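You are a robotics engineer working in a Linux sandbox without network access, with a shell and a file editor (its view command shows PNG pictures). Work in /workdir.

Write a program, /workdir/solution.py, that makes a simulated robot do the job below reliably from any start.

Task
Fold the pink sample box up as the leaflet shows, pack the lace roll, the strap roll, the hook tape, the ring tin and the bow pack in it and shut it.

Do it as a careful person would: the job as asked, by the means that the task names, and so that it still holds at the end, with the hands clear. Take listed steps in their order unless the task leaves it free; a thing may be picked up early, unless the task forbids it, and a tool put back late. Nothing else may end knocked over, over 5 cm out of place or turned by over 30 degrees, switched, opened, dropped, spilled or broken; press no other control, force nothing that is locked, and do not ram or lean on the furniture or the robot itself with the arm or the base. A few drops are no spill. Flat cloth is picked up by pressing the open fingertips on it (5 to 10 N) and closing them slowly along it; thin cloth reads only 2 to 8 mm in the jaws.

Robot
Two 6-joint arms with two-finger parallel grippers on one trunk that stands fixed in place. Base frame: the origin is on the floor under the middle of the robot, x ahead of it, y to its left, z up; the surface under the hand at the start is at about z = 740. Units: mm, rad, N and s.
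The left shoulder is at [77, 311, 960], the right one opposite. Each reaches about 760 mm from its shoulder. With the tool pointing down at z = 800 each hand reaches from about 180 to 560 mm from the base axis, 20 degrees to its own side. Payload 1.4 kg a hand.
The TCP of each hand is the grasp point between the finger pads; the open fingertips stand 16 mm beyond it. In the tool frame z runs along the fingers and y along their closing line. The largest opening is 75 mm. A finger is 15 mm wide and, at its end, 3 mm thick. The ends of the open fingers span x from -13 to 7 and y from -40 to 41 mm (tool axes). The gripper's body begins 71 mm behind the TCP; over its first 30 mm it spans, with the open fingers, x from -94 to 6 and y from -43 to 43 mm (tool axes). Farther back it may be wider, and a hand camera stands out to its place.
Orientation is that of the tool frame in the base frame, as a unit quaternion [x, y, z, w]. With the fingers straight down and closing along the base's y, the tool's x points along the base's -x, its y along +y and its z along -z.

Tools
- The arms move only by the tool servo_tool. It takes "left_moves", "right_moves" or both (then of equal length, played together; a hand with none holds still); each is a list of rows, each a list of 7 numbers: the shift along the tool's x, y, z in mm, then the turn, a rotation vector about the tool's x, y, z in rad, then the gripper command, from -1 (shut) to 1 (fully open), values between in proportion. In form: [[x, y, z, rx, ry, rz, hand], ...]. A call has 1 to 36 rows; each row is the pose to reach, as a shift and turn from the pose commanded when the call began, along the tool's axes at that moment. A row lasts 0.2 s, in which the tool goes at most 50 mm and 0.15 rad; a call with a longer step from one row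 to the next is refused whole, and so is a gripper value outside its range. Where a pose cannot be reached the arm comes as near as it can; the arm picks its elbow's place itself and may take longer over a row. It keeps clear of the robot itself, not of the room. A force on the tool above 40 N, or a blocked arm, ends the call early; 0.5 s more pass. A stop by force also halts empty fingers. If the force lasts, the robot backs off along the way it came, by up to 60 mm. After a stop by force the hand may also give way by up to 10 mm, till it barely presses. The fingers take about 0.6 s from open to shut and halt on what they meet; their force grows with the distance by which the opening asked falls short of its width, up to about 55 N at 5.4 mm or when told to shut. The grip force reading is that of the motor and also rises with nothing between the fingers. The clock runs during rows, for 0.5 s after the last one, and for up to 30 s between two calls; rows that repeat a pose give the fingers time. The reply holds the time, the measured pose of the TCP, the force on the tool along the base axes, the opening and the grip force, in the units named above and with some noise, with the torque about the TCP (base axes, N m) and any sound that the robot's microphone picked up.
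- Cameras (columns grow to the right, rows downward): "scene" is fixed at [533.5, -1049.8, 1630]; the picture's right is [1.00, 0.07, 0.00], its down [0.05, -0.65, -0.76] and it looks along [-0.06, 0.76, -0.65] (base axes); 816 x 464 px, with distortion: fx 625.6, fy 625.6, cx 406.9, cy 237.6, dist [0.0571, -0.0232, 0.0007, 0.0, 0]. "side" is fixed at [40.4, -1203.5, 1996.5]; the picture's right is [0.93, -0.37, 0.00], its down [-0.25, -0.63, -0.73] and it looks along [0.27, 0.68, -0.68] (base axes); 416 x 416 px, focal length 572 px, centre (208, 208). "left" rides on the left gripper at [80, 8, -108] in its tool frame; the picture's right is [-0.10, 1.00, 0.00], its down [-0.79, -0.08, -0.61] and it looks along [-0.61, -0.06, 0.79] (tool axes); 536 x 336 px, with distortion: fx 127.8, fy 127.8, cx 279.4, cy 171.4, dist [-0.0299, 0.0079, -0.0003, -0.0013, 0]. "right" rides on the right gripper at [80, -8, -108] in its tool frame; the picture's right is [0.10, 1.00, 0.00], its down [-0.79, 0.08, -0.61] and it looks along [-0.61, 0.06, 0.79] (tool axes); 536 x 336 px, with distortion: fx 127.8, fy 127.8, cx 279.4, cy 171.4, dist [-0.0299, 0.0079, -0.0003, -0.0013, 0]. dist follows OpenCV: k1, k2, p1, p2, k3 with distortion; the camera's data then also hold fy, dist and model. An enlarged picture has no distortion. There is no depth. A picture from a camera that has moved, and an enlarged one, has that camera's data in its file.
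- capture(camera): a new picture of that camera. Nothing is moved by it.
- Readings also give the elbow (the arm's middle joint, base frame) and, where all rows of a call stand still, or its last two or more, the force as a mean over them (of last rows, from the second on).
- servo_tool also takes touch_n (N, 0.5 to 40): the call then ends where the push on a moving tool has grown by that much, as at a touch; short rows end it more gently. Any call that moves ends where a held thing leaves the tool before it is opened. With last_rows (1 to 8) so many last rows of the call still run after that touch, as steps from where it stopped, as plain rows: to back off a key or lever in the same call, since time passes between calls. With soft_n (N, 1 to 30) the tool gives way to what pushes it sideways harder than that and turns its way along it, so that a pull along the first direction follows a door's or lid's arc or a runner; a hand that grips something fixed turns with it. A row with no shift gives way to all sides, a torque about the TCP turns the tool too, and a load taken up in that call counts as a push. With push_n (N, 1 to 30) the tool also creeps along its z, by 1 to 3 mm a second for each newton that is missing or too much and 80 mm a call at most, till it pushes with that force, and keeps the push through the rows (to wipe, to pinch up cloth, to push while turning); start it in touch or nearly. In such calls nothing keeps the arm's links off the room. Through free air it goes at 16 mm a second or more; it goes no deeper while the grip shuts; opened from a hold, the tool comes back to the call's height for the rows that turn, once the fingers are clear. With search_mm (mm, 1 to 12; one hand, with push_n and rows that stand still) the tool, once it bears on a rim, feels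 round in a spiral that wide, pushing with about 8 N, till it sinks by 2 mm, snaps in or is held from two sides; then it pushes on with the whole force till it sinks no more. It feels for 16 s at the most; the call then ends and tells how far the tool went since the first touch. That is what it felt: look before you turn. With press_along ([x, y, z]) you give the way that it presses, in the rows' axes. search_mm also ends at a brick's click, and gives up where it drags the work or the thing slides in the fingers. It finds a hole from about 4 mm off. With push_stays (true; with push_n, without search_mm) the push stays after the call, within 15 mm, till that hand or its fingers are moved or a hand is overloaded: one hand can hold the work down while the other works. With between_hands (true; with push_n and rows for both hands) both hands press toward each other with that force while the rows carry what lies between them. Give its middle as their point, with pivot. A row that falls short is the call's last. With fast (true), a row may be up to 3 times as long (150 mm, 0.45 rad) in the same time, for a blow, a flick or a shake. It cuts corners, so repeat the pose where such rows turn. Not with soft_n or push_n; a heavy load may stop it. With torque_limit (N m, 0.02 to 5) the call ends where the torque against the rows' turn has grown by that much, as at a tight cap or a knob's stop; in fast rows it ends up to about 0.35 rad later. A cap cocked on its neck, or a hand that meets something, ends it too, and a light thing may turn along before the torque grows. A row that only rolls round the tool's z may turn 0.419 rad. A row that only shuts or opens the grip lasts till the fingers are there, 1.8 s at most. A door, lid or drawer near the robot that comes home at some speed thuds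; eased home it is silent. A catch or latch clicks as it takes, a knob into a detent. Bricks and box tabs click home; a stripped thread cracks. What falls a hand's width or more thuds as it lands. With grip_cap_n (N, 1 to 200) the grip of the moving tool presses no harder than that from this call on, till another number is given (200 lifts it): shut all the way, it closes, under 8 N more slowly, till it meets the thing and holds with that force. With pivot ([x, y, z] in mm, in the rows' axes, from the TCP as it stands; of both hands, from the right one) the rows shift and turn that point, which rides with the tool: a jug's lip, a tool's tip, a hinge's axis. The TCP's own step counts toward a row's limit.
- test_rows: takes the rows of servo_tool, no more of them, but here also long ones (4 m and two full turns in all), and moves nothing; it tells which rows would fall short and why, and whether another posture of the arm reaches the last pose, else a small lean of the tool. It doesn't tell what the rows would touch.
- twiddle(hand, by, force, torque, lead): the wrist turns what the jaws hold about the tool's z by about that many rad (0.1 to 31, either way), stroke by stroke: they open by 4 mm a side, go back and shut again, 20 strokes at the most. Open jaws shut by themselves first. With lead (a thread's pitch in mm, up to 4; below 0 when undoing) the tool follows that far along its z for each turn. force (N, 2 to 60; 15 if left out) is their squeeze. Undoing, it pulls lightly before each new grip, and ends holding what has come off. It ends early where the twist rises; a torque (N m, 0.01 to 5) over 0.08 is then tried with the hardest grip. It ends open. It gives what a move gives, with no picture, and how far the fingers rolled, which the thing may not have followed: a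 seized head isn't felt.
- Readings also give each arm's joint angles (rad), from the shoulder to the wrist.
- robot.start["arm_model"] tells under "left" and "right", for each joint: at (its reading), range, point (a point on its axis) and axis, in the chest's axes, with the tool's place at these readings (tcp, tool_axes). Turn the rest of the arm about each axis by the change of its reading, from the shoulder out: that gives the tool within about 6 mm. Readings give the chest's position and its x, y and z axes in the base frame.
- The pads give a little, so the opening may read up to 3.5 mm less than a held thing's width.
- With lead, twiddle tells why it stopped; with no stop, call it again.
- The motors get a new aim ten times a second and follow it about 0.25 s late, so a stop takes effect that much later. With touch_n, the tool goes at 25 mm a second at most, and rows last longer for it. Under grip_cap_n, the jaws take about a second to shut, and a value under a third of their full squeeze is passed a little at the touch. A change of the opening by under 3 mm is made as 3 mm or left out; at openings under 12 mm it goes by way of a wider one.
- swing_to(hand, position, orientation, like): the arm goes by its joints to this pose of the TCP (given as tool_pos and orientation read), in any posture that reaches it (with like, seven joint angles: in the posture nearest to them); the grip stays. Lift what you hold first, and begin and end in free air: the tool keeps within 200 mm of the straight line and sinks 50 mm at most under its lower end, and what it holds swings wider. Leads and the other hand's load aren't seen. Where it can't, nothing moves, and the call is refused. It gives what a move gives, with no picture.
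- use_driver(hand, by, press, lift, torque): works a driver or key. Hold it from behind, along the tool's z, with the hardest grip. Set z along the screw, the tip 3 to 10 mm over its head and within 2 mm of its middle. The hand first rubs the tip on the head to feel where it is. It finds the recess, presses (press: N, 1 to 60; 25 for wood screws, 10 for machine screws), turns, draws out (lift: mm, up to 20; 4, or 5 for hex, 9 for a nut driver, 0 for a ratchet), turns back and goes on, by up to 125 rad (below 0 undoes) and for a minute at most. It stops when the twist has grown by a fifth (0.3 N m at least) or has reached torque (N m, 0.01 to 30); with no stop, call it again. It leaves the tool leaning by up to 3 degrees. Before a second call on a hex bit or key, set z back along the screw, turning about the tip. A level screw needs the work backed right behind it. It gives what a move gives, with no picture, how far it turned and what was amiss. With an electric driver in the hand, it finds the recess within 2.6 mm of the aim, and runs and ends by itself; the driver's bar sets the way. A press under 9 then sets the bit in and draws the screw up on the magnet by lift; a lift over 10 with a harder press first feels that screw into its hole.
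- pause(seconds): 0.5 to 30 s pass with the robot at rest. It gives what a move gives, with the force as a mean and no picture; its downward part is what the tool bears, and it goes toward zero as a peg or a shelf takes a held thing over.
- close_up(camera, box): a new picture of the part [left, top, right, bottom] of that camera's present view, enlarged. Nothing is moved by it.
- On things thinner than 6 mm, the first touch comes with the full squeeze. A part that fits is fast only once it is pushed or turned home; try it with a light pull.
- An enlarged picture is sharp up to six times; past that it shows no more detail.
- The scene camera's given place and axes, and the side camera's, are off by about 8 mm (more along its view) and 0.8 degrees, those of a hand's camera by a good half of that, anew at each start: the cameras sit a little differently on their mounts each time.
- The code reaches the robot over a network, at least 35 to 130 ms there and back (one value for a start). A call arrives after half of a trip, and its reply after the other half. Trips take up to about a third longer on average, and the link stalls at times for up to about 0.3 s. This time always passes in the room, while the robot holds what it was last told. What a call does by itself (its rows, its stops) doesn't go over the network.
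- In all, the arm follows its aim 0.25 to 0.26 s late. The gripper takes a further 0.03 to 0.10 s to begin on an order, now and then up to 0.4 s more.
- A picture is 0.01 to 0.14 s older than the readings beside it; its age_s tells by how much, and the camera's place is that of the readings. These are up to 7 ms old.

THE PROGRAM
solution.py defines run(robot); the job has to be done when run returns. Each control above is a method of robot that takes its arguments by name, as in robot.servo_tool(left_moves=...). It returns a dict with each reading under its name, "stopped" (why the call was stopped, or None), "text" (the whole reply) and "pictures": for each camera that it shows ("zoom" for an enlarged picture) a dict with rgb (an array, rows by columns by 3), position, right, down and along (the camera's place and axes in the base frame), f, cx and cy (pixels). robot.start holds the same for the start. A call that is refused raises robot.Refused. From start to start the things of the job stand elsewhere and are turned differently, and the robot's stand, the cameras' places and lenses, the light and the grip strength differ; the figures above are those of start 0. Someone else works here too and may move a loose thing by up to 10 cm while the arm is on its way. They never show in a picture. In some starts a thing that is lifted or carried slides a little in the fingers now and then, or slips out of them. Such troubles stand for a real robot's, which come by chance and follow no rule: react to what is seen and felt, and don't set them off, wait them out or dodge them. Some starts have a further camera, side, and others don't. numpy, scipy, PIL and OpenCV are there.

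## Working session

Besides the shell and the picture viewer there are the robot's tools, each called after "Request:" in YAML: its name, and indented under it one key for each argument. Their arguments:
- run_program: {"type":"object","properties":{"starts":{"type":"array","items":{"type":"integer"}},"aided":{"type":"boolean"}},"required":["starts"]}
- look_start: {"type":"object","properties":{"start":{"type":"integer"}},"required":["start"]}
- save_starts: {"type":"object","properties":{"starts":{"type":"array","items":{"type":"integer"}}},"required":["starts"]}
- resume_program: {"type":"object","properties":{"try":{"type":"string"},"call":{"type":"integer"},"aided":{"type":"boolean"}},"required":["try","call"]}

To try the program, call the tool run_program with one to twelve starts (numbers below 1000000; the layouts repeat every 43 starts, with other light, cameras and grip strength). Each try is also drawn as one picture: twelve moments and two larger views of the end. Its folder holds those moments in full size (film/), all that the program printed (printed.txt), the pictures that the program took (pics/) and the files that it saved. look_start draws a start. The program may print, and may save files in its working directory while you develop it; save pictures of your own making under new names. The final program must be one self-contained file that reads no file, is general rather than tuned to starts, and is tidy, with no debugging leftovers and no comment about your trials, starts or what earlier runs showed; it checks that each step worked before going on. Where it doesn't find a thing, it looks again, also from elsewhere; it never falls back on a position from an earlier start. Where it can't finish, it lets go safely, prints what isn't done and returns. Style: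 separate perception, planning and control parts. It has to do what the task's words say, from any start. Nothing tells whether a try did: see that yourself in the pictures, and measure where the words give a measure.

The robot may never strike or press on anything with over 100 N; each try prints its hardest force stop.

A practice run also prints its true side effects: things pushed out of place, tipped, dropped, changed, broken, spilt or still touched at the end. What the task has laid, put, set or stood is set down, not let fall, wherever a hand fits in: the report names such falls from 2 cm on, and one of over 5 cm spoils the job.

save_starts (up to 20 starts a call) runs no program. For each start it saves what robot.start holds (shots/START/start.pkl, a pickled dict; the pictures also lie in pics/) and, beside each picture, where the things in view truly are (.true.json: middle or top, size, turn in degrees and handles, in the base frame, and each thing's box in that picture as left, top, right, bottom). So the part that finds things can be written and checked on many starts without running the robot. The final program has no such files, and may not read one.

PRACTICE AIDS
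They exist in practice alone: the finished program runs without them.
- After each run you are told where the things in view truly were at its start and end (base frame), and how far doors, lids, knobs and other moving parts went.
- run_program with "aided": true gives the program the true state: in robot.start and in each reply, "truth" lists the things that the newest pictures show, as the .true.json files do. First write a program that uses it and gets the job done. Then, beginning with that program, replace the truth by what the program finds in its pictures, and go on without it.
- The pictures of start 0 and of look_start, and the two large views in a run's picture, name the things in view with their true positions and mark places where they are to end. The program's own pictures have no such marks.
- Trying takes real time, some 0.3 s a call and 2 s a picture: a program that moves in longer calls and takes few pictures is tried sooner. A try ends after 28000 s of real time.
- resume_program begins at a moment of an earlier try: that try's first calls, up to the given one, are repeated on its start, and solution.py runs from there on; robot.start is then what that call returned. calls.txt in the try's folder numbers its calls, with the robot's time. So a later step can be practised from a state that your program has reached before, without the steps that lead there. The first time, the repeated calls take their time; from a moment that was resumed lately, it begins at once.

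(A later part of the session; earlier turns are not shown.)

Request:
run_program:
  starts: [63,64,69,67,68,71,73,54,50,57,58,51]
  aided: false

```text
start 63: the program did not end by itself; ended at 769 s after 417 calls; force stops 0; side effects: none; picture: runs/099_start63/film.png
truly, at the start (base frame, mm): pink sample box middle [456.0, 200.0, 741.0], turned -177.0 degrees; lace roll middle [396.0, 506.0, 752.0], turned 145.0 degrees; pink sample box inside top [456.0, 198.0, 743.0], turned -177.0 degrees; strap roll middle [616.0, 513.0, 749.0], turned 12.0 degrees; hook tape middle [358.0, -190.0, 754.0], turned -76.0 degrees; ring tin middle [432.0, -274.0, 750.0], turned 134.0 degrees; bow pack middle [628.0, -212.0, 751.0], turned 131.0 degrees; pink sample box right lid wing middle [354.0, -13.0, 741.0], turned to 0.0 degrees (shut 90.0, open 0.0); pink sample box lid flap middle [473.0, -98.0, 741.0], turned to 0.0 degrees (shut 90.0, open 0.0); pink sample box lid middle [468.0, -3.0, 741.0], turned to 0.0 degrees (shut 90.0, open 0.0); pink sample box right side middle [332.0, 193.0, 741.0], turned to 0.0 degrees (shut 90.0, open 0.0); pink sample box right back ear middle [338.0, 89.0, 741.0], turned to 0.0 degrees (shut 90.0, open 0.0); pink sample box right front ear middle [326.0, 299.0, 741.0], turned to -0.0 degrees (shut 90.0, open 0.0); pink sample box back wall middle [462.0, 96.0, 741.0], turned to -0.0 degrees (shut 90.0, open 0.0); pink sample box front wall middle [450.0, 304.0, 741.0], turned to -0.0 degrees (shut 90.0, open 0.0); pink sample box wall top middle [449.0, 330.0, 741.0], turned to -0.0 degrees (shut 90.0, open 0.0)
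truly, at the end (base frame, mm): pink sample box middle [344.0, 17.0, 742.0], turned 143.0 degrees; lace roll middle [396.0, 506.0, 752.0], turned 145.0 degrees; pink sample box inside top [342.0, 15.0, 743.0], turned 143.0 degrees; strap roll middle [616.0, 513.0, 749.0], turned 12.0 degrees; hook tape middle [427.0, -362.0, 754.0], turned -96.0 degrees; ring tin middle [432.0, -274.0, 750.0], turned 134.0 degrees; bow pack middle [628.0, -212.0, 751.0], turned 131.0 degrees; pink sample box left lid wing middle [311.0, -217.0, 742.0], turned to 0.4 degrees (shut 90.0, open 0.0); pink sample box lid flap middle [165.0, -222.0, 742.0], turned to 0.0 degrees (shut 90.0, open 0.0); pink sample box lid middle [222.0, -146.0, 741.0], turned to 0.0 degrees (shut 90.0, open 0.0); pink sample box right front ear middle [331.0, 129.0, 768.0], turned to 81.4 degrees (shut 90.0, open 0.0); pink sample box left back ear middle [366.0, -129.0, 764.0], turned to -5.4 degrees (shut 90.0, open 0.0); pink sample box right side middle [259.0, 80.0, 764.0], turned to 81.1 degrees (shut 90.0, open 0.0); pink sample box inner wall middle [437.0, 141.0, 742.0], turned to 0.0 degrees (shut 90.0, open 0.0); pink sample box wall top middle [422.0, 121.0, 742.0], turned to 0.0 degrees (shut 90.0, open 0.0); pink sample box back wall middle [281.0, -67.0, 742.0], turned to -0.0 degrees (shut 90.0, open 0.0)
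truly, parts that move: pink sample box right lid wing turns from 90 (shut) to 0 (open) degrees: 0 at the start, 0 to 0 on the way, 0 at the end; pink sample box lid flap turns from 90 (shut) to 0 (open) degrees: 0 at the start, 0 to 0 on the way, 0 at the end; pink sample box lid turns from 90 (shut) to 0 (open) degrees: 0 at the start, -0.1 to 0.4 on the way, 0 at the end; pink sample box right side turns from 90 (shut) to 0 (open) degrees: 0 at the start, 0 to 139.3 on the way, 81.1 at the end; pink sample box right back ear turns from 90 (shut) to 0 (open) degrees: 0 at the start, -10 to 0.5 on the way, 0.4 at the end; pink sample box right front ear turns from 90 (shut) to 0 (open) degrees: -0 at the start, -10 to 142.9 on the way, 81.4 at the end; pink sample box back wall turns from 90 (shut) to 0 (open) degrees: -0 at the start, -0.5 to 0.3 on the way, -0 at the end; pink sample box front wall turns from 90 (shut) to 0 (open) degrees: -0 at the start, -0 to 0.1 on the way, 0.1 at the end
folding in the right front ear: the fingers have missed the card; trying again

start 64: the program ran to its end; ended at 2742 s after 1380 calls; force stops 2, the hardest at 40 N; side effects: none; picture: runs/099_start64/film.png
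truly, at the start (base frame, mm): pink sample box middle [298.0, 187.0, 741.0], turned -173.0 degrees; lace roll middle [258.0, 454.0, 752.0], turned -117.0 degrees; pink sample box inside top [298.0, 185.0, 743.0], turned -173.0 degrees; strap roll middle [477.0, 378.0, 749.0], turned 24.0 degrees; hook tape middle [327.0, -234.0, 754.0], turned 71.0 degrees; ring tin middle [476.0, -129.0, 750.0], turned -45.0 degrees; bow pack middle [239.0, -217.0, 751.0], turned -36.0 degrees; pink sample box lid middle [322.0, -15.0, 741.0], turned to 0.0 degrees (shut 90.0, open 0.0); pink sample box right lid wing middle [209.0, -32.0, 741.0], turned to 0.0 degrees (shut 90.0, open 0.0); pink sample box lid flap middle [333.0, -109.0, 741.0], turned to 0.0 degrees (shut 90.0, open 0.0); pink sample box back wall middle [310.0, 83.0, 741.0], turned to -0.0 degrees (shut 90.0, open 0.0); pink sample box right back ear middle [187.0, 69.0, 741.0], turned to 0.0 degrees (shut 90.0, open 0.0); pink sample box left lid wing middle [436.0, -4.0, 741.0], turned to 0.0 degrees (shut 90.0, open 0.0); pink sample box front wall middle [286.0, 290.0, 741.0], turned to -0.0 degrees (shut 90.0, open 0.0); pink sample box wall top middle [282.0, 316.0, 741.0], turned to -0.0 degrees (shut 90.0, open 0.0); pink sample box inner wall middle [279.0, 341.0, 741.0], turned to 0.0 degrees (shut 90.0, open 0.0)
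truly, at the end (base frame, mm): pink sample box middle [393.0, 8.0, 742.0], turned -168.0 degrees; lace roll middle [258.0, 454.0, 752.0], turned -117.0 degrees; pink sample box inside top [393.0, 7.0, 743.0], turned -168.0 degrees; strap roll middle [477.0, 378.0, 749.0], turned 24.0 degrees; hook tape middle [457.0, -367.0, 754.0], turned 51.0 degrees; ring tin middle [570.0, -365.0, 750.0], turned -65.0 degrees; bow pack middle [369.0, 470.0, 751.0], turned -170.0 degrees; pink sample box lid flap middle [451.0, -274.0, 757.0], turned to 60.7 degrees (shut 90.0, open 0.0); pink sample box lid middle [434.0, -191.0, 741.0], turned to 0.0 degrees (shut 90.0, open 0.0); pink sample box right lid wing middle [322.0, -217.0, 742.0], turned to 0.1 degrees (shut 90.0, open 0.0); pink sample box right back ear middle [334.0, -85.0, 764.0], turned to 86.9 degrees (shut 90.0, open 0.0); pink sample box back wall middle [414.0, -94.0, 742.0], turned to -0.0 degrees (shut 90.0, open 0.0); pink sample box left lid wing middle [546.0, -170.0, 742.0], turned to 0.3 degrees (shut 90.0, open 0.0); pink sample box left back ear middle [484.0, -54.0, 764.0], turned to 86.0 degrees (shut 90.0, open 0.0); pink sample box right side middle [293.0, -12.0, 764.0], turned to 89.9 degrees (shut 90.0, open 0.0); pink sample box left side middle [492.0, 29.0, 764.0], turned to 88.8 degrees (shut 90.0, open 0.0)
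truly, parts that move: pink sample box lid turns from 90 (shut) to 0 (open) degrees: 0 at the start, 0 to 0.6 on the way, 0 at the end; pink sample box right lid wing turns from 90 (shut) to 0 (open) degrees: 0 at the start, 0 to 4.2 on the way, 0.1 at the end; pink sample box lid flap turns from 90 (shut) to 0 (open) degrees: 0 at the start, 0 to 109.9 on the way, 60.7 at the end; pink sample box back wall turns from 90 (shut) to 0 (open) degrees: -0 at the start, -0.7 to 2.2 on the way, -0 at the end; pink sample box right back ear turns from 90 (shut) to 0 (open) degrees: 0 at the start, -13.3 to 153.4 on the way, 86.9 at the end; pink sample box left lid wing turns from 90 (shut) to 0 (open) degrees: 0 at the start, 0 to 0.4 on the way, 0.3 at the end; pink sample box front wall turns from 90 (shut) to 0 (open) degrees: -0 at the start, -0.8 to 90.7 on the way, 89.4 at the end; pink sample box wall top turns from 90 (shut) to 0 (open) degrees: -0 at the start, -0.1 to 97.4 on the way, 83 at the end
bending up the left side: a move fell short: stopped in row 3 (right hand): the force on the tool passed its limit at 40 N (the readings are from after the stop); the commanded pose is now the measured one; trying again
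bending up the left side: a move fell short: stopped in row 6 (left hand): the arm was blocked (hand on something outside); the commanded pose is now the measured one; trying again
folding in the left back ear: a move fell short: stopped in row 1 (right hand): the force on the tool passed its limit at 40 N (the readings are from after the stop); the commanded pose is now the measured one; trying again
1380/2741s FAILED bending up the right lid wing Trouble('it does not stay as it should')

start 69: the program ran to its end; ended at 2013 s after 983 calls; force stops 0; side effects: none; picture: runs/099_start69/film.png
truly, at the start (base frame, mm): pink sample box middle [414.0, -44.0, 741.0], turned 160.0 degrees; lace roll middle [421.0, 236.0, 752.0], turned 99.0 degrees; pink sample box inside top [413.0, -45.0, 743.0], turned 160.0 degrees; strap roll middle [611.0, 216.0, 749.0], turned -18.0 degrees; hook tape middle [431.0, -389.0, 754.0], turned 114.0 degrees; ring tin middle [526.0, -325.0, 750.0], turned -153.0 degrees; bow pack middle [697.0, -325.0, 751.0], turned 16.0 degrees; pink sample box lid middle [343.0, -234.0, 741.0], turned to -0.0 degrees (shut 90.0, open 0.0); pink sample box right side middle [297.0, -1.0, 741.0], turned to 0.0 degrees (shut 90.0, open 0.0); pink sample box lid flap middle [311.0, -323.0, 741.0], turned to 0.0 degrees (shut 90.0, open 0.0); pink sample box right front ear middle [334.0, 99.0, 741.0], turned to -0.0 degrees (shut 90.0, open 0.0); pink sample box right lid wing middle [235.0, -198.0, 741.0], turned to 0.0 degrees (shut 90.0, open 0.0); pink sample box left lid wing middle [450.0, -277.0, 741.0], turned to 0.0 degrees (shut 90.0, open 0.0); pink sample box back wall middle [378.0, -142.0, 741.0],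 turned to -0.0 degrees (shut 90.0, open 0.0); pink sample box right back ear middle [262.0, -98.0, 741.0], turned to 0.0 degrees (shut 90.0, open 0.0); pink sample box left back ear middle [494.0, -184.0, 741.0], turned to 0.0 degrees (shut 90.0, open 0.0)
truly, at the end (base frame, mm): pink sample box middle [402.0, 148.0, 741.0], turned 170.0 degrees; lace roll middle [342.0, 124.0, 755.0], turned -151.0 degrees; pink sample box inside top [402.0, 147.0, 743.0], turned 170.0 degrees; strap roll middle [467.0, 173.0, 752.0], turned 30.0 degrees; hook tape middle [451.0, 103.0, 757.0], turned 44.0 degrees; ring tin middle [401.0, 149.0, 753.0], turned -63.0 degrees; bow pack middle [353.0, 187.0, 754.0], turned -10.0 degrees; pink sample box right front ear middle [344.0, 238.0, 764.0], turned to 89.6 degrees (shut 90.0, open 0.0); pink sample box wall top middle [415.0, 226.0, 786.0], turned to 93.4 degrees (shut 90.0, open 0.0); pink sample box front wall middle [416.0, 229.0, 764.0], turned to 89.4 degrees (shut 90.0, open 0.0); pink sample box right side middle [302.0, 166.0, 764.0], turned to 90.9 degrees (shut 90.0, open 0.0); pink sample box inner wall middle [415.0, 222.0, 764.0], turned to 85.7 degrees (shut 90.0, open 0.0); pink sample box right lid wing middle [307.0, 161.0, 767.0], turned to 94.4 degrees (shut 90.0, open 0.0); pink sample box lid flap middle [414.0, 218.0, 764.0], turned to 85.5 degrees (shut 90.0, open 0.0); pink sample box lid middle [401.0, 142.0, 785.0], turned to 94.1 degrees (shut 90.0, open 0.0); pink sample box left front ear middle [487.0, 213.0, 764.0], turned to 89.6 degrees (shut 90.0, open 0.0)
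truly, parts that move: pink sample box lid turns from 90 (shut) to 0 (open) degrees: -0 at the start, -0.8 to 94.2 on the way, 94.1 at the end; pink sample box right side turns from 90 (shut) to 0 (open) degrees: 0 at the start, 0 to 149.3 on the way, 90.9 at the end; pink sample box lid flap turns from 90 (shut) to 0 (open) degrees: 0 at the start, 0 to 123 on the way, 85.5 at the end; pink sample box right front ear turns from 90 (shut) to 0 (open) degrees: -0 at the start, -30.9 to 136.3 on the way, 89.6 at the end; pink sample box right lid wing turns from 90 (shut) to 0 (open) degrees: 0 at the start, 0 to 166.6 on the way, 94.4 at the end; pink sample box left lid wing turns from 90 (shut) to 0 (open) degrees: 0 at the start, 0 to 166.6 on the way, 94.2 at the end; pink sample box back wall turns from 90 (shut) to 0 (open) degrees: -0 at the start, -0.4 to 90.6 on the way, 87.8 at the end; pink sample box right back ear turns from 90 (shut) to 0 (open) degrees: 0 at the start, -31.4 to 153.2 on the way, 89.5 at the end
packing the bow pack: the bow pack is not where it should be; trying again
983/2013s FINISHED

start 67: the program ran to its end; ended at 2029 s after 996 calls; force stops 1, the hardest at 40 N; side effects: none; picture: runs/099_start67/film.png
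truly, at the start (base frame, mm): pink sample box middle [386.0, -9.0, 741.0], turned 152.0 degrees; lace roll middle [312.0, 321.0, 752.0], turned 99.0 degrees; pink sample box inside top [386.0, -10.0, 743.0], turned 152.0 degrees; strap roll middle [519.0, 239.0, 749.0], turned -164.0 degrees; hook tape middle [375.0, -417.0, 754.0], turned 99.0 degrees; ring tin middle [514.0, -335.0, 750.0], turned -47.0 degrees; bow pack middle [561.0, -245.0, 751.0], turned -8.0 degrees; pink sample box left lid wing middle [391.0, -244.0, 741.0], turned to 0.0 degrees (shut 90.0, open 0.0); pink sample box lid middle [291.0, -188.0, 741.0], turned to -0.0 degrees (shut 90.0, open 0.0); pink sample box lid flap middle [247.0, -272.0, 741.0], turned to 0.0 degrees (shut 90.0, open 0.0); pink sample box left back ear middle [447.0, -158.0, 741.0], turned to 0.0 degrees (shut 90.0, open 0.0); pink sample box right side middle [277.0, 50.0, 741.0], turned to 0.0 degrees (shut 90.0, open 0.0); pink sample box back wall middle [338.0, -101.0, 741.0], turned to -0.0 degrees (shut 90.0, open 0.0); pink sample box right front ear middle [327.0, 144.0, 741.0], turned to -0.0 degrees (shut 90.0, open 0.0); pink sample box right back ear middle [228.0, -42.0, 741.0], turned to 0.0 degrees (shut 90.0, open 0.0); pink sample box right lid wing middle [189.0, -137.0, 741.0], turned to 0.0 degrees (shut 90.0, open 0.0)
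truly, at the end (base frame, mm): pink sample box middle [400.0, 131.0, 741.0], turned 159.0 degrees; lace roll middle [357.0, 180.0, 755.0], turned 139.0 degrees; pink sample box inside top [399.0, 129.0, 743.0], turned 159.0 degrees; strap roll middle [439.0, 80.0, 752.0], turned 176.0 degrees; hook tape middle [460.0, 140.0, 757.0], turned -123.0 degrees; ring tin middle [404.0, 118.0, 753.0], turned 34.0 degrees; bow pack middle [337.0, 116.0, 754.0], turned -20.0 degrees; pink sample box right front ear middle [359.0, 230.0, 764.0], turned to 89.6 degrees (shut 90.0, open 0.0); pink sample box right side middle [305.0, 167.0, 764.0], turned to 89.9 degrees (shut 90.0, open 0.0); pink sample box wall top middle [428.0, 205.0, 787.0], turned to 86.7 degrees (shut 90.0, open 0.0); pink sample box right lid wing middle [309.0, 161.0, 769.0], turned to 95.1 degrees (shut 90.0, open 0.0); pink sample box front wall middle [429.0, 208.0, 764.0], turned to 89.3 degrees (shut 90.0, open 0.0); pink sample box inner wall middle [426.0, 201.0, 765.0], turned to 92.4 degrees (shut 90.0, open 0.0); pink sample box lid flap middle [425.0, 197.0, 767.0], turned to 87.0 degrees (shut 90.0, open 0.0); pink sample box lid middle [398.0, 125.0, 786.0], turned to 92.7 degrees (shut 90.0, open 0.0); pink sample box right back ear middle [301.0, 84.0, 764.0], turned to 89.4 degrees (shut 90.0, open 0.0)
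truly, parts that move: pink sample box left lid wing turns from 90 (shut) to 0 (open) degrees: 0 at the start, 0 to 167.5 on the way, 95.3 at the end; pink sample box lid turns from 90 (shut) to 0 (open) degrees: -0 at the start, -0.8 to 92.7 on the way, 92.7 at the end; pink sample box lid flap turns from 90 (shut) to 0 (open) degrees: 0 at the start, 0 to 128.1 on the way, 87 at the end; pink sample box left back ear turns from 90 (shut) to 0 (open) degrees: 0 at the start, -31.6 to 151.3 on the way, 90 at the end; pink sample box right side turns from 90 (shut) to 0 (open) degrees: 0 at the start, 0 to 149.2 on the way, 89.9 at the end; pink sample box back wall turns from 90 (shut) to 0 (open) degrees: -0 at the start, -1 to 90.6 on the way, 87.7 at the end; pink sample box right front ear turns from 90 (shut) to 0 (open) degrees: -0 at the start, -30.5 to 142.8 on the way, 89.6 at the end; pink sample box right back ear turns from 90 (shut) to 0 (open) degrees: 0 at the start, -31 to 152.9 on the way, 89.4 at the end
creasing the left side: a move fell short: stopped in row 4 (right hand): the force on the tool passed its limit at 40 N (the readings are from after the stop); the commanded pose is now the measured one; trying again
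996/2029s FINISHED

start 68: the program ran to its end; ended at 2016 s after 1023 calls; force stops 1, the hardest at 40 N; side effects: none; picture: runs/099_start68/film.png
truly, at the start (base frame, mm): pink sample box middle [349.0, 51.0, 741.0], turned -171.0 degrees; lace roll middle [288.0, 319.0, 752.0], turned -145.0 degrees; pink sample box inside top [350.0, 50.0, 743.0], turned -171.0 degrees; strap roll middle [450.0, 278.0, 749.0], turned 16.0 degrees; hook tape middle [322.0, -452.0, 754.0], turned -8.0 degrees; ring tin middle [538.0, -329.0, 750.0], turned 152.0 degrees; bow pack middle [258.0, -332.0, 751.0], turned -121.0 degrees; pink sample box front wall middle [332.0, 154.0, 741.0], turned to -0.0 degrees (shut 90.0, open 0.0); pink sample box wall top middle [328.0, 180.0, 741.0], turned to -0.0 degrees (shut 90.0, open 0.0); pink sample box inner wall middle [324.0, 205.0, 741.0], turned to 0.0 degrees (shut 90.0, open 0.0); pink sample box right front ear middle [210.0, 136.0, 741.0], turned to -0.0 degrees (shut 90.0, open 0.0); pink sample box right side middle [227.0, 31.0, 741.0], turned to 0.0 degrees (shut 90.0, open 0.0); pink sample box right lid wing middle [270.0, -171.0, 741.0], turned to 0.0 degrees (shut 90.0, open 0.0); pink sample box left front ear middle [454.0, 177.0, 741.0], turned to -0.0 degrees (shut 90.0, open 0.0); pink sample box lid middle [383.0, -149.0, 741.0], turned to 0.0 degrees (shut 90.0, open 0.0); pink sample box right back ear middle [244.0, -71.0, 741.0], turned to 0.0 degrees (shut 90.0, open 0.0)
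truly, at the end (base frame, mm): pink sample box middle [354.0, 11.0, 741.0], turned -158.0 degrees; lace roll middle [388.0, 64.0, 755.0], turned 178.0 degrees; pink sample box inside top [355.0, 10.0, 743.0], turned -158.0 degrees; strap roll middle [416.0, -1.0, 752.0], turned 139.0 degrees; hook tape middle [289.0, 21.0, 757.0], turned 78.0 degrees; ring tin middle [352.0, 9.0, 753.0], turned -43.0 degrees; bow pack middle [314.0, -41.0, 754.0], turned -158.0 degrees; pink sample box wall top middle [325.0, 84.0, 787.0], turned to 81.1 degrees (shut 90.0, open 0.0); pink sample box left front ear middle [392.0, 111.0, 764.0], turned to 89.6 degrees (shut 90.0, open 0.0); pink sample box front wall middle [323.0, 87.0, 764.0], turned to 89.4 degrees (shut 90.0, open 0.0); pink sample box inner wall middle [326.0, 81.0, 765.0], turned to 97.9 degrees (shut 90.0, open 0.0); pink sample box right back ear middle [313.0, -90.0, 764.0], turned to 89.4 degrees (shut 90.0, open 0.0); pink sample box lid flap middle [328.0, 77.0, 764.0], turned to 85.3 degrees (shut 90.0, open 0.0); pink sample box right front ear middle [257.0, 57.0, 764.0], turned to 89.6 degrees (shut 90.0, open 0.0); pink sample box back wall middle [385.0, -65.0, 764.0], turned to 87.3 degrees (shut 90.0, open 0.0)
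truly, parts that move: pink sample box front wall turns from 90 (shut) to 0 (open) degrees: -0 at the start, -0.8 to 91.3 on the way, 89.4 at the end; pink sample box wall top turns from 90 (shut) to 0 (open) degrees: -0 at the start, -0.1 to 97.7 on the way, 81.1 at the end; pink sample box inner wall turns from 90 (shut) to 0 (open) degrees: 0 at the start, -0.7 to 107.5 on the way, 97.9 at the end; pink sample box right front ear turns from 90 (shut) to 0 (open) degrees: -0 at the start, -14.4 to 143.3 on the way, 89.6 at the end; pink sample box right side turns from 90 (shut) to 0 (open) degrees: 0 at the start, 0 to 142.9 on the way, 89.4 at the end; pink sample box right lid wing turns from 90 (shut) to 0 (open) degrees: 0 at the start, 0 to 164.6 on the way, 94 at the end; pink sample box left front ear turns from 90 (shut) to 0 (open) degrees: -0 at the start, -28.2 to 142.3 on the way, 89.6 at the end; pink sample box lid turns from 90 (shut) to 0 (open) degrees: 0 at the start, -0.8 to 94.4 on the way, 94.4 at the end
bending up the right side: a move fell short: stopped in row 3 (left hand): the force on the tool passed its limit at 40 N (the readings are from after the stop); the commanded pose is now the measured one; trying again
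1023/2016s FINISHED

start 71: the program ran to its end; ended at 1698 s after 955 calls; force stops 0; side effects: none; picture: runs/099_start71/film.png
truly, at the start (base frame, mm): pink sample box middle [403.0, 131.0, 741.0], turned -171.0 degrees; lace roll middle [395.0, 484.0, 752.0], turned -5.0 degrees; pink sample box inside top [403.0, 129.0, 743.0], turned -171.0 degrees; strap roll middle [557.0, 395.0, 749.0], turned 86.0 degrees; hook tape middle [308.0, -221.0, 754.0], turned -124.0 degrees; ring tin middle [611.0, -214.0, 750.0], turned 175.0 degrees; bow pack middle [472.0, -247.0, 751.0], turned -109.0 degrees; pink sample box right side middle [280.0, 111.0, 741.0], turned to 0.0 degrees (shut 90.0, open 0.0); pink sample box right front ear middle [264.0, 217.0, 741.0], turned to -0.0 degrees (shut 90.0, open 0.0); pink sample box front wall middle [386.0, 234.0, 741.0], turned to -0.0 degrees (shut 90.0, open 0.0); pink sample box right lid wing middle [323.0, -91.0, 741.0], turned to 0.0 degrees (shut 90.0, open 0.0); pink sample box wall top middle [382.0, 259.0, 741.0], turned to -0.0 degrees (shut 90.0, open 0.0); pink sample box right back ear middle [297.0, 9.0, 741.0], turned to 0.0 degrees (shut 90.0, open 0.0); pink sample box inner wall middle [378.0, 284.0, 741.0], turned to 0.0 degrees (shut 90.0, open 0.0); pink sample box back wall middle [420.0, 28.0, 741.0], turned to -0.0 degrees (shut 90.0, open 0.0); pink sample box lid middle [435.0, -70.0, 741.0], turned to 0.0 degrees (shut 90.0, open 0.0)
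truly, at the end (base frame, mm): pink sample box middle [404.0, 75.0, 741.0], turned 159.0 degrees; lace roll middle [361.0, 123.0, 755.0], turned -4.0 degrees; pink sample box inside top [403.0, 74.0, 743.0], turned 159.0 degrees; strap roll middle [442.0, 22.0, 752.0], turned 126.0 degrees; hook tape middle [465.0, 84.0, 757.0], turned -4.0 degrees; ring tin middle [402.0, 75.0, 753.0], turned 174.0 degrees; bow pack middle [337.0, 61.0, 754.0], turned -21.0 degrees; pink sample box right front ear middle [364.0, 175.0, 764.0], turned to 89.6 degrees (shut 90.0, open 0.0); pink sample box right side middle [309.0, 112.0, 764.0], turned to 89.6 degrees (shut 90.0, open 0.0); pink sample box wall top middle [432.0, 148.0, 787.0], turned to 85.5 degrees (shut 90.0, open 0.0); pink sample box right lid wing middle [313.0, 106.0, 768.0], turned to 93.7 degrees (shut 90.0, open 0.0); pink sample box front wall middle [433.0, 151.0, 764.0], turned to 89.4 degrees (shut 90.0, open 0.0); pink sample box inner wall middle [431.0, 145.0, 765.0], turned to 93.6 degrees (shut 90.0, open 0.0); pink sample box lid flap middle [429.0, 141.0, 767.0], turned to 86.2 degrees (shut 90.0, open 0.0); pink sample box lid middle [401.0, 69.0, 786.0], turned to 93.4 degrees (shut 90.0, open 0.0); pink sample box left front ear middle [500.0, 122.0, 764.0], turned to 89.6 degrees (shut 90.0, open 0.0)
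truly, parts that move: pink sample box right side turns from 90 (shut) to 0 (open) degrees: 0 at the start, 0 to 142.2 on the way, 89.6 at the end; pink sample box right front ear turns from 90 (shut) to 0 (open) degrees: -0 at the start, -13 to 142.7 on the way, 89.6 at the end; pink sample box front wall turns from 90 (shut) to 0 (open) degrees: -0 at the start, -0.7 to 91.4 on the way, 89.4 at the end; pink sample box right lid wing turns from 90 (shut) to 0 (open) degrees: 0 at the start, -0.2 to 165.6 on the way, 93.7 at the end; pink sample box wall top turns from 90 (shut) to 0 (open) degrees: -0 at the start, -0.1 to 98.3 on the way, 85.5 at the end; pink sample box right back ear turns from 90 (shut) to 0 (open) degrees: 0 at the start, -13.3 to 153.3 on the way, 89.4 at the end; pink sample box inner wall turns from 90 (shut) to 0 (open) degrees: 0 at the start, 0 to 104.8 on the way, 93.6 at the end; pink sample box back wall turns from 90 (shut) to 0 (open) degrees: -0 at the start, -0.9 to 90.6 on the way, 87.3 at the end
955/1697s FINISHED

start 73: the program ran to its end; ended at 2296 s after 1103 calls; force stops 1, the hardest at 40 N; side effects: none; picture: runs/099_start73/film.png
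truly, at the start (base frame, mm): pink sample box middle [432.0, 205.0, 741.0], turned 165.0 degrees; lace roll middle [563.0, 454.0, 752.0], turned -145.0 degrees; pink sample box inside top [431.0, 203.0, 743.0], turned 165.0 degrees; strap roll middle [478.0, 636.0, 749.0], turned 51.0 degrees; hook tape middle [323.0, -166.0, 754.0], turned 149.0 degrees; ring tin middle [420.0, -191.0, 750.0], turned 155.0 degrees; bow pack middle [527.0, -170.0, 751.0], turned -10.0 degrees; pink sample box right lid wing middle [267.0, 35.0, 741.0], turned to 0.0 degrees (shut 90.0, open 0.0); pink sample box lid flap middle [354.0, -83.0, 741.0], turned to 0.0 degrees (shut 90.0, open 0.0); pink sample box lid middle [378.0, 8.0, 741.0], turned to 0.0 degrees (shut 90.0, open 0.0); pink sample box right back ear middle [285.0, 137.0, 741.0], turned to 0.0 degrees (shut 90.0, open 0.0); pink sample box back wall middle [404.0, 104.0, 741.0], turned to -0.0 degrees (shut 90.0, open 0.0); pink sample box left lid wing middle [488.0, -24.0, 741.0], turned to 0.0 degrees (shut 90.0, open 0.0); pink sample box right front ear middle [340.0, 340.0, 741.0], turned to -0.0 degrees (shut 90.0, open 0.0); pink sample box right side middle [312.0, 237.0, 741.0], turned to 0.0 degrees (shut 90.0, open 0.0); pink sample box left back ear middle [524.0, 72.0, 741.0], turned to 0.0 degrees (shut 90.0, open 0.0)
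truly, at the end (base frame, mm): pink sample box middle [439.0, 31.0, 741.0], turned 168.0 degrees; lace roll middle [389.0, 75.0, 755.0], turned 24.0 degrees; pink sample box inside top [438.0, 30.0, 743.0], turned 168.0 degrees; strap roll middle [499.0, 52.0, 752.0], turned 119.0 degrees; hook tape middle [378.0, 8.0, 757.0], turned -142.0 degrees; ring tin middle [439.0, 29.0, 753.0], turned 2.0 degrees; bow pack middle [486.0, -15.0, 754.0], turned -12.0 degrees; pink sample box right front ear middle [383.0, 123.0, 764.0], turned to 89.6 degrees (shut 90.0, open 0.0); pink sample box wall top middle [454.0, 108.0, 787.0], turned to 79.8 degrees (shut 90.0, open 0.0); pink sample box front wall middle [455.0, 111.0, 764.0], turned to 89.4 degrees (shut 90.0, open 0.0); pink sample box inner wall middle [454.0, 104.0, 766.0], turned to 99.1 degrees (shut 90.0, open 0.0); pink sample box lid flap middle [453.0, 100.0, 767.0], turned to 86.4 degrees (shut 90.0, open 0.0); pink sample box right side middle [339.0, 52.0, 764.0], turned to 89.3 degrees (shut 90.0, open 0.0); pink sample box right lid wing middle [344.0, 46.0, 769.0], turned to 93.7 degrees (shut 90.0, open 0.0)
truly, parts that move: pink sample box right lid wing turns from 90 (shut) to 0 (open) degrees: 0 at the start, 0 to 165.8 on the way, 93.7 at the end; pink sample box lid flap turns from 90 (shut) to 0 (open) degrees: 0 at the start, 0 to 117.9 on the way, 86.4 at the end; pink sample box lid turns from 90 (shut) to 0 (open) degrees: 0 at the start, -0.8 to 93.2 on the way, 93.2 at the end; pink sample box right back ear turns from 90 (shut) to 0 (open) degrees: 0 at the start, -13.7 to 153.5 on the way, 89.3 at the end; pink sample box back wall turns from 90 (shut) to 0 (open) degrees: -0 at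 the start, -0.9 to 90.6 on the way, 87.2 at the end; pink sample box left lid wing turns from 90 (shut) to 0 (open) degrees: 0 at the start, 0 to 167.4 on the way, 95.7 at the end; pink sample box right front ear turns from 90 (shut) to 0 (open) degrees: -0 at the start, -13.4 to 142.3 on the way, 89.6 at the end; pink sample box right side turns from 90 (shut) to 0 (open) degrees: 0 at the start, 0 to 142.4 on the way, 89.3 at the end
bending up the right side: a move fell short: stopped in row 14 (left hand): the force on the tool passed its limit at 40 N (the readings are from after the stop); the commanded pose is now the measured one; trying again
1103/2295s FINISHED

start 54: the program ran to its end; ended at 2200 s after 1109 calls; force stops 0; side effects: none; picture: runs/099_start54/film.png
truly, at the start (base frame, mm): pink sample box middle [338.0, 135.0, 741.0], turned -157.0 degrees; lace roll middle [359.0, 393.0, 752.0], turned 138.0 degrees; pink sample box inside top [338.0, 133.0, 743.0], turned -157.0 degrees; strap roll middle [222.0, 348.0, 749.0], turned 66.0 degrees; hook tape middle [214.0, -195.0, 754.0], turned 145.0 degrees; ring tin middle [267.0, -364.0, 750.0], turned -92.0 degrees; bow pack middle [305.0, -243.0, 751.0], turned 149.0 degrees; pink sample box right lid wing middle [315.0, -100.0, 741.0], turned to 0.0 degrees (shut 90.0, open 0.0); pink sample box lid middle [418.0, -52.0, 741.0], turned to 0.0 degrees (shut 90.0, open 0.0); pink sample box right back ear middle [265.0, -9.0, 741.0], turned to 0.0 degrees (shut 90.0, open 0.0); pink sample box lid flap middle [456.0, -138.0, 741.0], turned to 0.0 degrees (shut 90.0, open 0.0); pink sample box back wall middle [379.0, 39.0, 741.0], turned to -0.0 degrees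 (shut 90.0, open 0.0); pink sample box front wall middle [296.0, 231.0, 741.0], turned to -0.0 degrees (shut 90.0, open 0.0); pink sample box wall top middle [286.0, 254.0, 741.0], turned to -0.0 degrees (shut 90.0, open 0.0); pink sample box left front ear middle [409.0, 282.0, 741.0], turned to -0.0 degrees (shut 90.0, open 0.0); pink sample box inner wall middle [276.0, 278.0, 741.0], turned to 0.0 degrees (shut 90.0, open 0.0)
truly, at the end (base frame, mm): pink sample box middle [381.0, 14.0, 741.0], turned -169.0 degrees; lace roll middle [330.0, -32.0, 755.0], turned -112.0 degrees; pink sample box inside top [381.0, 13.0, 743.0], turned -169.0 degrees; strap roll middle [427.0, 51.0, 752.0], turned -84.0 degrees; hook tape middle [319.0, 36.0, 757.0], turned 94.0 degrees; ring tin middle [383.0, 12.0, 753.0], turned -23.0 degrees; bow pack middle [442.0, -11.0, 754.0], turned -169.0 degrees; pink sample box wall top middle [366.0, 92.0, 787.0], turned to 79.8 degrees (shut 90.0, open 0.0); pink sample box front wall middle [366.0, 95.0, 764.0], turned to 89.4 degrees (shut 90.0, open 0.0); pink sample box right front ear middle [294.0, 78.0, 764.0], turned to 89.6 degrees (shut 90.0, open 0.0); pink sample box right back ear middle [320.0, -77.0, 764.0], turned to 89.3 degrees (shut 90.0, open 0.0); pink sample box inner wall middle [367.0, 88.0, 766.0], turned to 99.2 degrees (shut 90.0, open 0.0); pink sample box lid flap middle [368.0, 83.0, 768.0], turned to 86.6 degrees (shut 90.0, open 0.0); pink sample box left front ear middle [438.0, 105.0, 764.0], turned to 89.6 degrees (shut 90.0, open 0.0); pink sample box back wall middle [396.0, -67.0, 764.0], turned to 87.2 degrees (shut 90.0, open 0.0)
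truly, parts that move: pink sample box right lid wing turns from 90 (shut) to 0 (open) degrees: 0 at the start, 0 to 162.2 on the way, 91.4 at the end; pink sample box lid turns from 90 (shut) to 0 (open) degrees: 0 at the start, -0.7 to 93 on the way, 93 at the end; pink sample box right back ear turns from 90 (shut) to 0 (open) degrees: 0 at the start, -13.2 to 152.9 on the way, 89.3 at the end; pink sample box lid flap turns from 90 (shut) to 0 (open) degrees: 0 at the start, 0 to 117.1 on the way, 86.6 at the end; pink sample box back wall turns from 90 (shut) to 0 (open) degrees: -0 at the start, -0.9 to 90.6 on the way, 87.2 at the end; pink sample box front wall turns from 90 (shut) to 0 (open) degrees: -0 at the start, -0.2 to 90 on the way, 89.4 at the end; pink sample box wall top turns from 90 (shut) to 0 (open) degrees: -0 at the start, -0.2 to 97.6 on the way, 79.8 at the end; pink sample box left front ear turns from 90 (shut) to 0 (open) degrees: -0 at the start, -32.7 to 142.8 on the way, 89.6 at the end
1109/2200s FINISHED

start 50: the program ran to its end; ended at 1992 s after 1047 calls; force stops 0; side effects: none; picture: runs/099_start50/film.png
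truly, at the start (base frame, mm): pink sample box middle [431.0, 50.0, 741.0], turned -177.0 degrees; lace roll middle [440.0, 459.0, 752.0], turned -165.0 degrees; pink sample box inside top [431.0, 49.0, 743.0], turned -177.0 degrees; strap roll middle [578.0, 340.0, 749.0], turned 76.0 degrees; hook tape middle [344.0, -388.0, 754.0], turned -150.0 degrees; ring tin middle [652.0, -282.0, 750.0], turned 179.0 degrees; bow pack middle [290.0, -302.0, 751.0], turned -105.0 degrees; pink sample box right lid wing middle [328.0, -162.0, 741.0], turned to 0.0 degrees (shut 90.0, open 0.0); pink sample box lid middle [442.0, -153.0, 741.0], turned to 0.0 degrees (shut 90.0, open 0.0); pink sample box right back ear middle [313.0, -60.0, 741.0], turned to 0.0 degrees (shut 90.0, open 0.0); pink sample box lid flap middle [447.0, -247.0, 741.0], turned to 0.0 degrees (shut 90.0, open 0.0); pink sample box back wall middle [437.0, -54.0, 741.0], turned to -0.0 degrees (shut 90.0, open 0.0); pink sample box left lid wing middle [556.0, -149.0, 741.0], turned to 0.0 degrees (shut 90.0, open 0.0); pink sample box right side middle [307.0, 43.0, 741.0], turned to 0.0 degrees (shut 90.0, open 0.0); pink sample box left back ear middle [560.0, -46.0, 741.0], turned to 0.0 degrees (shut 90.0, open 0.0); pink sample box left side middle [555.0, 57.0, 741.0], turned to 0.0 degrees (shut 90.0, open 0.0)
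truly, at the end (base frame, mm): pink sample box middle [451.0, 55.0, 741.0], turned -175.0 degrees; lace roll middle [502.0, 92.0, 755.0], turned 159.0 degrees; pink sample box inside top [451.0, 54.0, 743.0], turned -175.0 degrees; strap roll middle [391.0, 80.0, 752.0], turned 121.0 degrees; hook tape middle [507.0, 26.0, 757.0], turned -46.0 degrees; ring tin middle [451.0, 71.0, 753.0], turned 164.0 degrees; bow pack middle [400.0, 15.0, 754.0], turned -174.0 degrees; pink sample box right front ear middle [371.0, 127.0, 764.0], turned to 89.6 degrees (shut 90.0, open 0.0); pink sample box wall top middle [444.0, 134.0, 787.0], turned to 86.3 degrees (shut 90.0, open 0.0); pink sample box front wall middle [443.0, 137.0, 764.0], turned to 89.3 degrees (shut 90.0, open 0.0); pink sample box inner wall middle [444.0, 130.0, 765.0], turned to 92.8 degrees (shut 90.0, open 0.0); pink sample box lid flap middle [444.0, 125.0, 765.0], turned to 85.8 degrees (shut 90.0, open 0.0); pink sample box right side middle [350.0, 46.0, 764.0], turned to 89.3 degrees (shut 90.0, open 0.0); pink sample box left front ear middle [516.0, 140.0, 764.0], turned to 89.6 degrees (shut 90.0, open 0.0); pink sample box right lid wing middle [355.0, 42.0, 768.0], turned to 90.8 degrees (shut 90.0, open 0.0)
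truly, parts that move: pink sample box right lid wing turns from 90 (shut) to 0 (open) degrees: 0 at the start, 0 to 161.6 on the way, 90.8 at the end; pink sample box lid turns from 90 (shut) to 0 (open) degrees: 0 at the start, -0.8 to 93.8 on the way, 93.8 at the end; pink sample box right back ear turns from 90 (shut) to 0 (open) degrees: 0 at the start, -14.7 to 153.8 on the way, 90 at the end; pink sample box lid flap turns from 90 (shut) to 0 (open) degrees: 0 at the start, 0 to 113.4 on the way, 85.8 at the end; pink sample box back wall turns from 90 (shut) to 0 (open) degrees: -0 at the start, -0.6 to 90.6 on the way, 87.3 at the end; pink sample box left lid wing turns from 90 (shut) to 0 (open) degrees: 0 at the start, 0 to 167.3 on the way, 94.3 at the end; pink sample box right side turns from 90 (shut) to 0 (open) degrees: 0 at the start, 0 to 141.5 on the way, 89.3 at the end; pink sample box left back ear turns from 90 (shut) to 0 (open) degrees: 0 at the start, -28.7 to 153.9 on the way, 89.4 at the end
1047/1991s FINISHED

start 57: the program ran to its end; ended at 2038 s after 1018 calls; force stops 0; side effects: none; picture: runs/099_start57/film.png
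truly, at the start (base frame, mm): pink sample box middle [489.0, 62.0, 741.0], turned 21.0 degrees; lace roll middle [586.0, 453.0, 752.0], turned 6.0 degrees; pink sample box inside top [488.0, 63.0, 743.0], turned 21.0 degrees; strap roll middle [463.0, 572.0, 749.0], turned 61.0 degrees; hook tape middle [352.0, -157.0, 754.0], turned -81.0 degrees; ring tin middle [493.0, -230.0, 750.0], turned -30.0 degrees; bow pack middle [619.0, -156.0, 751.0], turned -136.0 degrees; pink sample box lid flap middle [382.0, 340.0, 741.0], turned to 0.0 degrees (shut 90.0, open 0.0); pink sample box lid middle [416.0, 251.0, 741.0], turned to -0.0 degrees (shut 90.0, open 0.0); pink sample box left lid wing middle [308.0, 213.0, 741.0], turned to 0.0 degrees (shut 90.0, open 0.0); pink sample box right lid wing middle [522.0, 295.0, 741.0], turned to 0.0 degrees (shut 90.0, open 0.0); pink sample box left front ear middle [411.0, -82.0, 741.0], turned to -0.0 degrees (shut 90.0, open 0.0)
truly, at the end (base frame, mm): pink sample box middle [460.0, -131.0, 741.0], turned 11.0 degrees; lace roll middle [402.0, -107.0, 755.0], turned 36.0 degrees; pink sample box inside top [460.0, -130.0, 743.0], turned 11.0 degrees; strap roll middle [514.0, -91.0, 752.0], turned -23.0 degrees; hook tape middle [520.0, -148.0, 757.0], turned 90.0 degrees; ring tin middle [461.0, -117.0, 753.0], turned 61.0 degrees; bow pack middle [412.0, -169.0, 754.0], turned -169.0 degrees; pink sample box left front ear middle [404.0, -222.0, 763.0], turned to 89.6 degrees (shut 90.0, open 0.0); pink sample box wall top middle [475.0, -208.0, 787.0], turned to 89.7 degrees (shut 90.0, open 0.0); pink sample box left side middle [361.0, -150.0, 764.0], turned to 91.7 degrees (shut 90.0, open 0.0); pink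 sample box left lid wing middle [365.0, -145.0, 767.0], turned to 94.4 degrees (shut 90.0, open 0.0); pink sample box front wall middle [476.0, -212.0, 764.0], turned to 89.3 degrees (shut 90.0, open 0.0); pink sample box inner wall middle [474.0, -205.0, 764.0], turned to 89.4 degrees (shut 90.0, open 0.0); pink sample box lid flap middle [473.0, -200.0, 765.0], turned to 85.6 degrees (shut 90.0, open 0.0); pink sample box lid middle [459.0, -124.0, 785.0], turned to 94.0 degrees (shut 90.0, open 0.0); pink sample box right front ear middle [547.0, -195.0, 764.0], turned to 89.6 degrees (shut 90.0, open 0.0)
truly, parts that move: pink sample box lid flap turns from 90 (shut) to 0 (open) degrees: 0 at the start, 0 to 120.1 on the way, 85.6 at the end; pink sample box lid turns from 90 (shut) to 0 (open) degrees: -0 at the start, -0.7 to 94 on the way, 94 at the end; pink sample box left lid wing turns from 90 (shut) to 0 (open) degrees: 0 at the start, 0 to 167 on the way, 94.4 at the end; pink sample box right lid wing turns from 90 (shut) to 0 (open) degrees: 0 at the start, 0 to 168.4 on the way, 96.4 at the end; pink sample box left front ear turns from 90 (shut) to 0 (open) degrees: -0 at the start, -25.3 to 142.2 on the way, 89.6 at the end; pink sample box left back ear turns from 90 (shut) to 0 (open) degrees: 0 at the start, -25.7 to 153.4 on the way, 89.5 at the end; pink sample box back wall turns from 90 (shut) to 0 (open) degrees: -0 at the start, -0.5 to 90.6 on the way, 87.3 at the end; pink sample box right back ear turns from 90 (shut) to 0 (open) degrees: 0 at the start, -35.9 to 152.5 on the way, 89.6 at the end
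1018/2038s FINISHED

start 58: the program ran to its end; ended at 1855 s after 1005 calls; force stops 0; side effects: none; picture: runs/099_start58/film.png
truly, at the start (base frame, mm): pink sample box middle [421.0, 40.0, 741.0], turned -163.0 degrees; lace roll middle [508.0, 377.0, 752.0], turned 165.0 degrees; pink sample box inside top [421.0, 39.0, 743.0], turned -163.0 degrees; strap roll middle [418.0, 334.0, 749.0], turned 27.0 degrees; hook tape middle [356.0, -398.0, 754.0], turned 81.0 degrees; ring tin middle [588.0, -338.0, 750.0], turned 121.0 degrees; bow pack middle [283.0, -284.0, 751.0], turned 109.0 degrees; pink sample box right front ear middle [271.0, 107.0, 741.0], turned to -0.0 degrees (shut 90.0, open 0.0); pink sample box front wall middle [390.0, 140.0, 741.0], turned to -0.0 degrees (shut 90.0, open 0.0); pink sample box wall top middle [383.0, 165.0, 741.0], turned to -0.0 degrees (shut 90.0, open 0.0); pink sample box inner wall middle [376.0, 189.0, 741.0], turned to 0.0 degrees (shut 90.0, open 0.0); pink sample box right side middle [302.0, 5.0, 741.0], turned to 0.0 degrees (shut 90.0, open 0.0); pink sample box right back ear middle [332.0, -95.0, 741.0], turned to 0.0 degrees (shut 90.0, open 0.0); pink sample box right lid wing middle [371.0, -190.0, 741.0], turned to 0.0 degrees (shut 90.0, open 0.0); pink sample box left front ear middle [508.0, 178.0, 741.0], turned to -0.0 degrees (shut 90.0, open 0.0); pink sample box back wall middle [451.0, -59.0, 741.0], turned to -0.0 degrees (shut 90.0, open 0.0)
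truly, at the end (base frame, mm): pink sample box middle [432.0, 51.0, 741.0], turned 159.0 degrees; lace roll middle [490.0, 56.0, 755.0], turned -37.0 degrees; pink sample box inside top [431.0, 50.0, 743.0], turned 159.0 degrees; strap roll middle [391.0, 102.0, 752.0], turned 66.0 degrees; hook tape middle [468.0, 3.0, 757.0], turned 139.0 degrees; ring tin middle [442.0, 84.0, 753.0], turned 175.0 degrees; bow pack middle [369.0, 37.0, 754.0], turned 159.0 degrees; pink sample box right front ear middle [392.0, 151.0, 764.0], turned to 89.6 degrees (shut 90.0, open 0.0); pink sample box right side middle [337.0, 88.0, 764.0], turned to 90.6 degrees (shut 90.0, open 0.0); pink sample box right lid wing middle [340.0, 82.0, 766.0], turned to 92.6 degrees (shut 90.0, open 0.0); pink sample box wall top middle [460.0, 125.0, 787.0], turned to 80.2 degrees (shut 90.0, open 0.0); pink sample box front wall middle [461.0, 128.0, 764.0], turned to 89.4 degrees (shut 90.0, open 0.0); pink sample box inner wall middle [459.0, 121.0, 766.0], turned to 98.8 degrees (shut 90.0, open 0.0); pink sample box lid flap middle [457.0, 117.0, 762.0], turned to 84.6 degrees (shut 90.0, open 0.0)
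truly, parts that move: pink sample box right front ear turns from 90 (shut) to 0 (open) degrees: -0 at the start, -30.5 to 142.7 on the way, 89.6 at the end; pink sample box front wall turns from 90 (shut) to 0 (open) degrees: -0 at the start, -0 to 90.9 on the way, 89.4 at the end; pink sample box wall top turns from 90 (shut) to 0 (open) degrees: -0 at the start, -0 to 97.5 on the way, 80.2 at the end; pink sample box inner wall turns from 90 (shut) to 0 (open) degrees: 0 at the start, -0.2 to 110.4 on the way, 98.8 at the end; pink sample box right side turns from 90 (shut) to 0 (open) degrees: 0 at the start, 0 to 149.2 on the way, 90.6 at the end; pink sample box right back ear turns from 90 (shut) to 0 (open) degrees: 0 at the start, -31 to 153.8 on the way, 90 at the end; pink sample box right lid wing turns from 90 (shut) to 0 (open) degrees: 0 at the start, 0 to 164 on the way, 92.6 at the end; pink sample box left front ear turns from 90 (shut) to 0 (open) degrees: -0 at the start, -28.1 to 141.7 on the way, 89.6 at the end
1005/1854s FINISHED

start 51: the program ran to its end; ended at 1918 s after 1050 calls; force stops 1, the hardest at 40 N; side effects: none; picture: runs/099_start51/film.png
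truly, at the start (base frame, mm): pink sample box middle [437.0, 170.0, 741.0], turned 17.0 degrees; lace roll middle [687.0, 434.0, 752.0], turned 0.0 degrees; pink sample box inside top [436.0, 172.0, 743.0], turned 17.0 degrees; strap roll middle [524.0, 507.0, 749.0], turned -83.0 degrees; hook tape middle [338.0, -212.0, 754.0], turned -118.0 degrees; ring tin middle [365.0, -137.0, 750.0], turned -81.0 degrees; bow pack middle [412.0, -317.0, 751.0], turned -5.0 degrees; pink sample box left back ear middle [288.0, 232.0, 741.0], turned to 0.0 degrees (shut 90.0, open 0.0); pink sample box left front ear middle [350.0, 31.0, 741.0], turned to -0.0 degrees (shut 90.0, open 0.0); pink sample box left side middle [318.0, 133.0, 741.0], turned to 0.0 degrees (shut 90.0, open 0.0); pink sample box back wall middle [406.0, 270.0, 741.0], turned to -0.0 degrees (shut 90.0, open 0.0); pink sample box left lid wing middle [266.0, 333.0, 741.0], turned to 0.0 degrees (shut 90.0, open 0.0); pink sample box lid middle [376.0, 364.0, 741.0], turned to -0.0 degrees (shut 90.0, open 0.0); pink sample box inner wall middle [483.0, 22.0, 741.0], turned to 0.0 degrees (shut 90.0, open 0.0); pink sample box wall top middle [475.0, 46.0, 741.0], turned to -0.0 degrees (shut 90.0, open 0.0); pink sample box front wall middle [468.0, 71.0, 741.0], turned to -0.0 degrees (shut 90.0, open 0.0)
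truly, at the end (base frame, mm): pink sample box middle [456.0, -45.0, 741.0], turned 19.0 degrees; lace roll middle [520.0, -60.0, 755.0], turned -61.0 degrees; pink sample box inside top [456.0, -43.0, 743.0], turned 19.0 degrees; strap roll middle [418.0, -90.0, 752.0], turned 55.0 degrees; hook tape middle [498.0, 5.0, 757.0], turned -121.0 degrees; ring tin middle [455.0, -43.0, 753.0], turned -1.0 degrees; bow pack middle [392.0, -29.0, 754.0], turned 19.0 degrees; pink sample box left front ear middle [412.0, -142.0, 764.0], turned to 89.6 degrees (shut 90.0, open 0.0); pink sample box left side middle [360.0, -77.0, 764.0], turned to 89.4 degrees (shut 90.0, open 0.0); pink sample box left lid wing middle [364.0, -71.0, 768.0], turned to 93.7 degrees (shut 90.0, open 0.0); pink sample box wall top middle [481.0, -119.0, 787.0], turned to 84.2 degrees (shut 90.0, open 0.0); pink sample box front wall middle [482.0, -122.0, 764.0], turned to 89.4 degrees (shut 90.0, open 0.0); pink sample box inner wall middle [480.0, -115.0, 765.0], turned to 94.9 degrees (shut 90.0, open 0.0); pink sample box lid flap middle [479.0, -111.0, 767.0], turned to 86.2 degrees (shut 90.0, open 0.0)
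truly, parts that move: pink sample box left back ear turns from 90 (shut) to 0 (open) degrees: 0 at the start, -16.2 to 153.2 on the way, 89.3 at the end; pink sample box left front ear turns from 90 (shut) to 0 (open) degrees: -0 at the start, -15.8 to 142.2 on the way, 89.6 at the end; pink sample box left side turns from 90 (shut) to 0 (open) degrees: 0 at the start, 0 to 143.4 on the way, 89.4 at the end; pink sample box back wall turns from 90 (shut) to 0 (open) degrees: -0 at the start, -0.3 to 90.6 on the way, 87.2 at the end; pink sample box left lid wing turns from 90 (shut) to 0 (open) degrees: 0 at the start, 0 to 166.8 on the way, 93.7 at the end; pink sample box lid turns from 90 (shut) to 0 (open) degrees: -0 at the start, -0.9 to 93.4 on the way, 93.4 at the end; pink sample box inner wall turns from 90 (shut) to 0 (open) degrees: 0 at the start, -0.9 to 109.9 on the way, 94.9 at the end; pink sample box wall top turns from 90 (shut) to 0 (open) degrees: -0 at the start, -0 to 97.6 on the way, 84.2 at the end
bending up the right side: a move fell short: stopped in row 9 (left hand): the force on the tool passed its limit at 40 N (the readings are from after the stop); the commanded pose is now the measured one; trying again
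1050/1918s FINISHED
```

```bash
cd /workdir; tail -8 runs/099_start63/log.txt | cut -c1-220; cat runs/099_start63/printed.txt | tail; tail -4 runs/099_start63/calls.txt | cut -c1-250; ls -la runs/099_start63 | head -12; dmesg 2>/dev/null | tail -5; free -m; tail -qn1 w/mocks/1??.txt | cut -c1-110 | sed 's/cpu.*//' | sort | uniq -c
```

```text
388/689s == state: folding in the left front ear
388/689s >> fold_ear Roll(l name=left front ear side=1 lean=0 first=0) Hold(r lean=12 spot=(-40, 160) turn=330 tilt=0) cost 0.4
392/698s  see r  0.82/114/0.00 (338 11 142)  |  0.1s
400/712s  see l  0.94/165/0.01 (341 7 142)  |  0.4s
416/746s  see l  0.86/145/0.01 (341 9 142) lfe=81 |  0.9s
416/746s == state: folding in the left back ear
416/746s best_place from cost 10.0: (array([370.,   0.]), 180) ['hook tape', 'ring tin'] 16s
416/746s >> transfer Grasp(r lean=0 turn=80) Grasp(r lean=0 turn=60) cost 0.5 [ 418. -369.] -> [ 419. -430.] [-327.  304.]
folding in the right front ear: the fingers have missed the card; trying again
414 745.0 s servo_tool
415 746.4 s pause
416 746.5 s close_up
417 768.6 s servo_tool
total 19992
drwxr-xr-x   4 agent agent     4096 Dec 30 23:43 .
drwxr-xr-x 164 agent agent     4096 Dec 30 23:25 ..
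-rw-r--r--   1 agent agent     8919 Jan  1  1970 calls.txt
drwxr-xr-x   2 agent agent     4096 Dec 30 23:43 film
-rw-r--r--   1 agent agent  1340002 Jan  1  1970 film.png
-rw-r--r--   1 agent agent 18922350 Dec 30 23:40 log.pkl
-rw-r--r--   1 agent agent     6978 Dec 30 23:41 log.txt
drwxr-xr-x   2 agent agent     4096 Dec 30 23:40 pics
-rw-r--r--   1 agent agent       79 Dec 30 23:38 printed.txt
-rw-r--r--   1 agent agent   160883 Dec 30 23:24 solution.py
               total        used        free      shared  buff/cache   available
Mem:            3984         372        3512          13         344        3612
Swap:              0           0           0
      1 FAIL bending up the left side it does not stay as it should 
      1 FAIL bending up the right lid wing it does not stay as it should 
      3 FAIL bending up the right side it does not stay as it should 
     61 OK 
```

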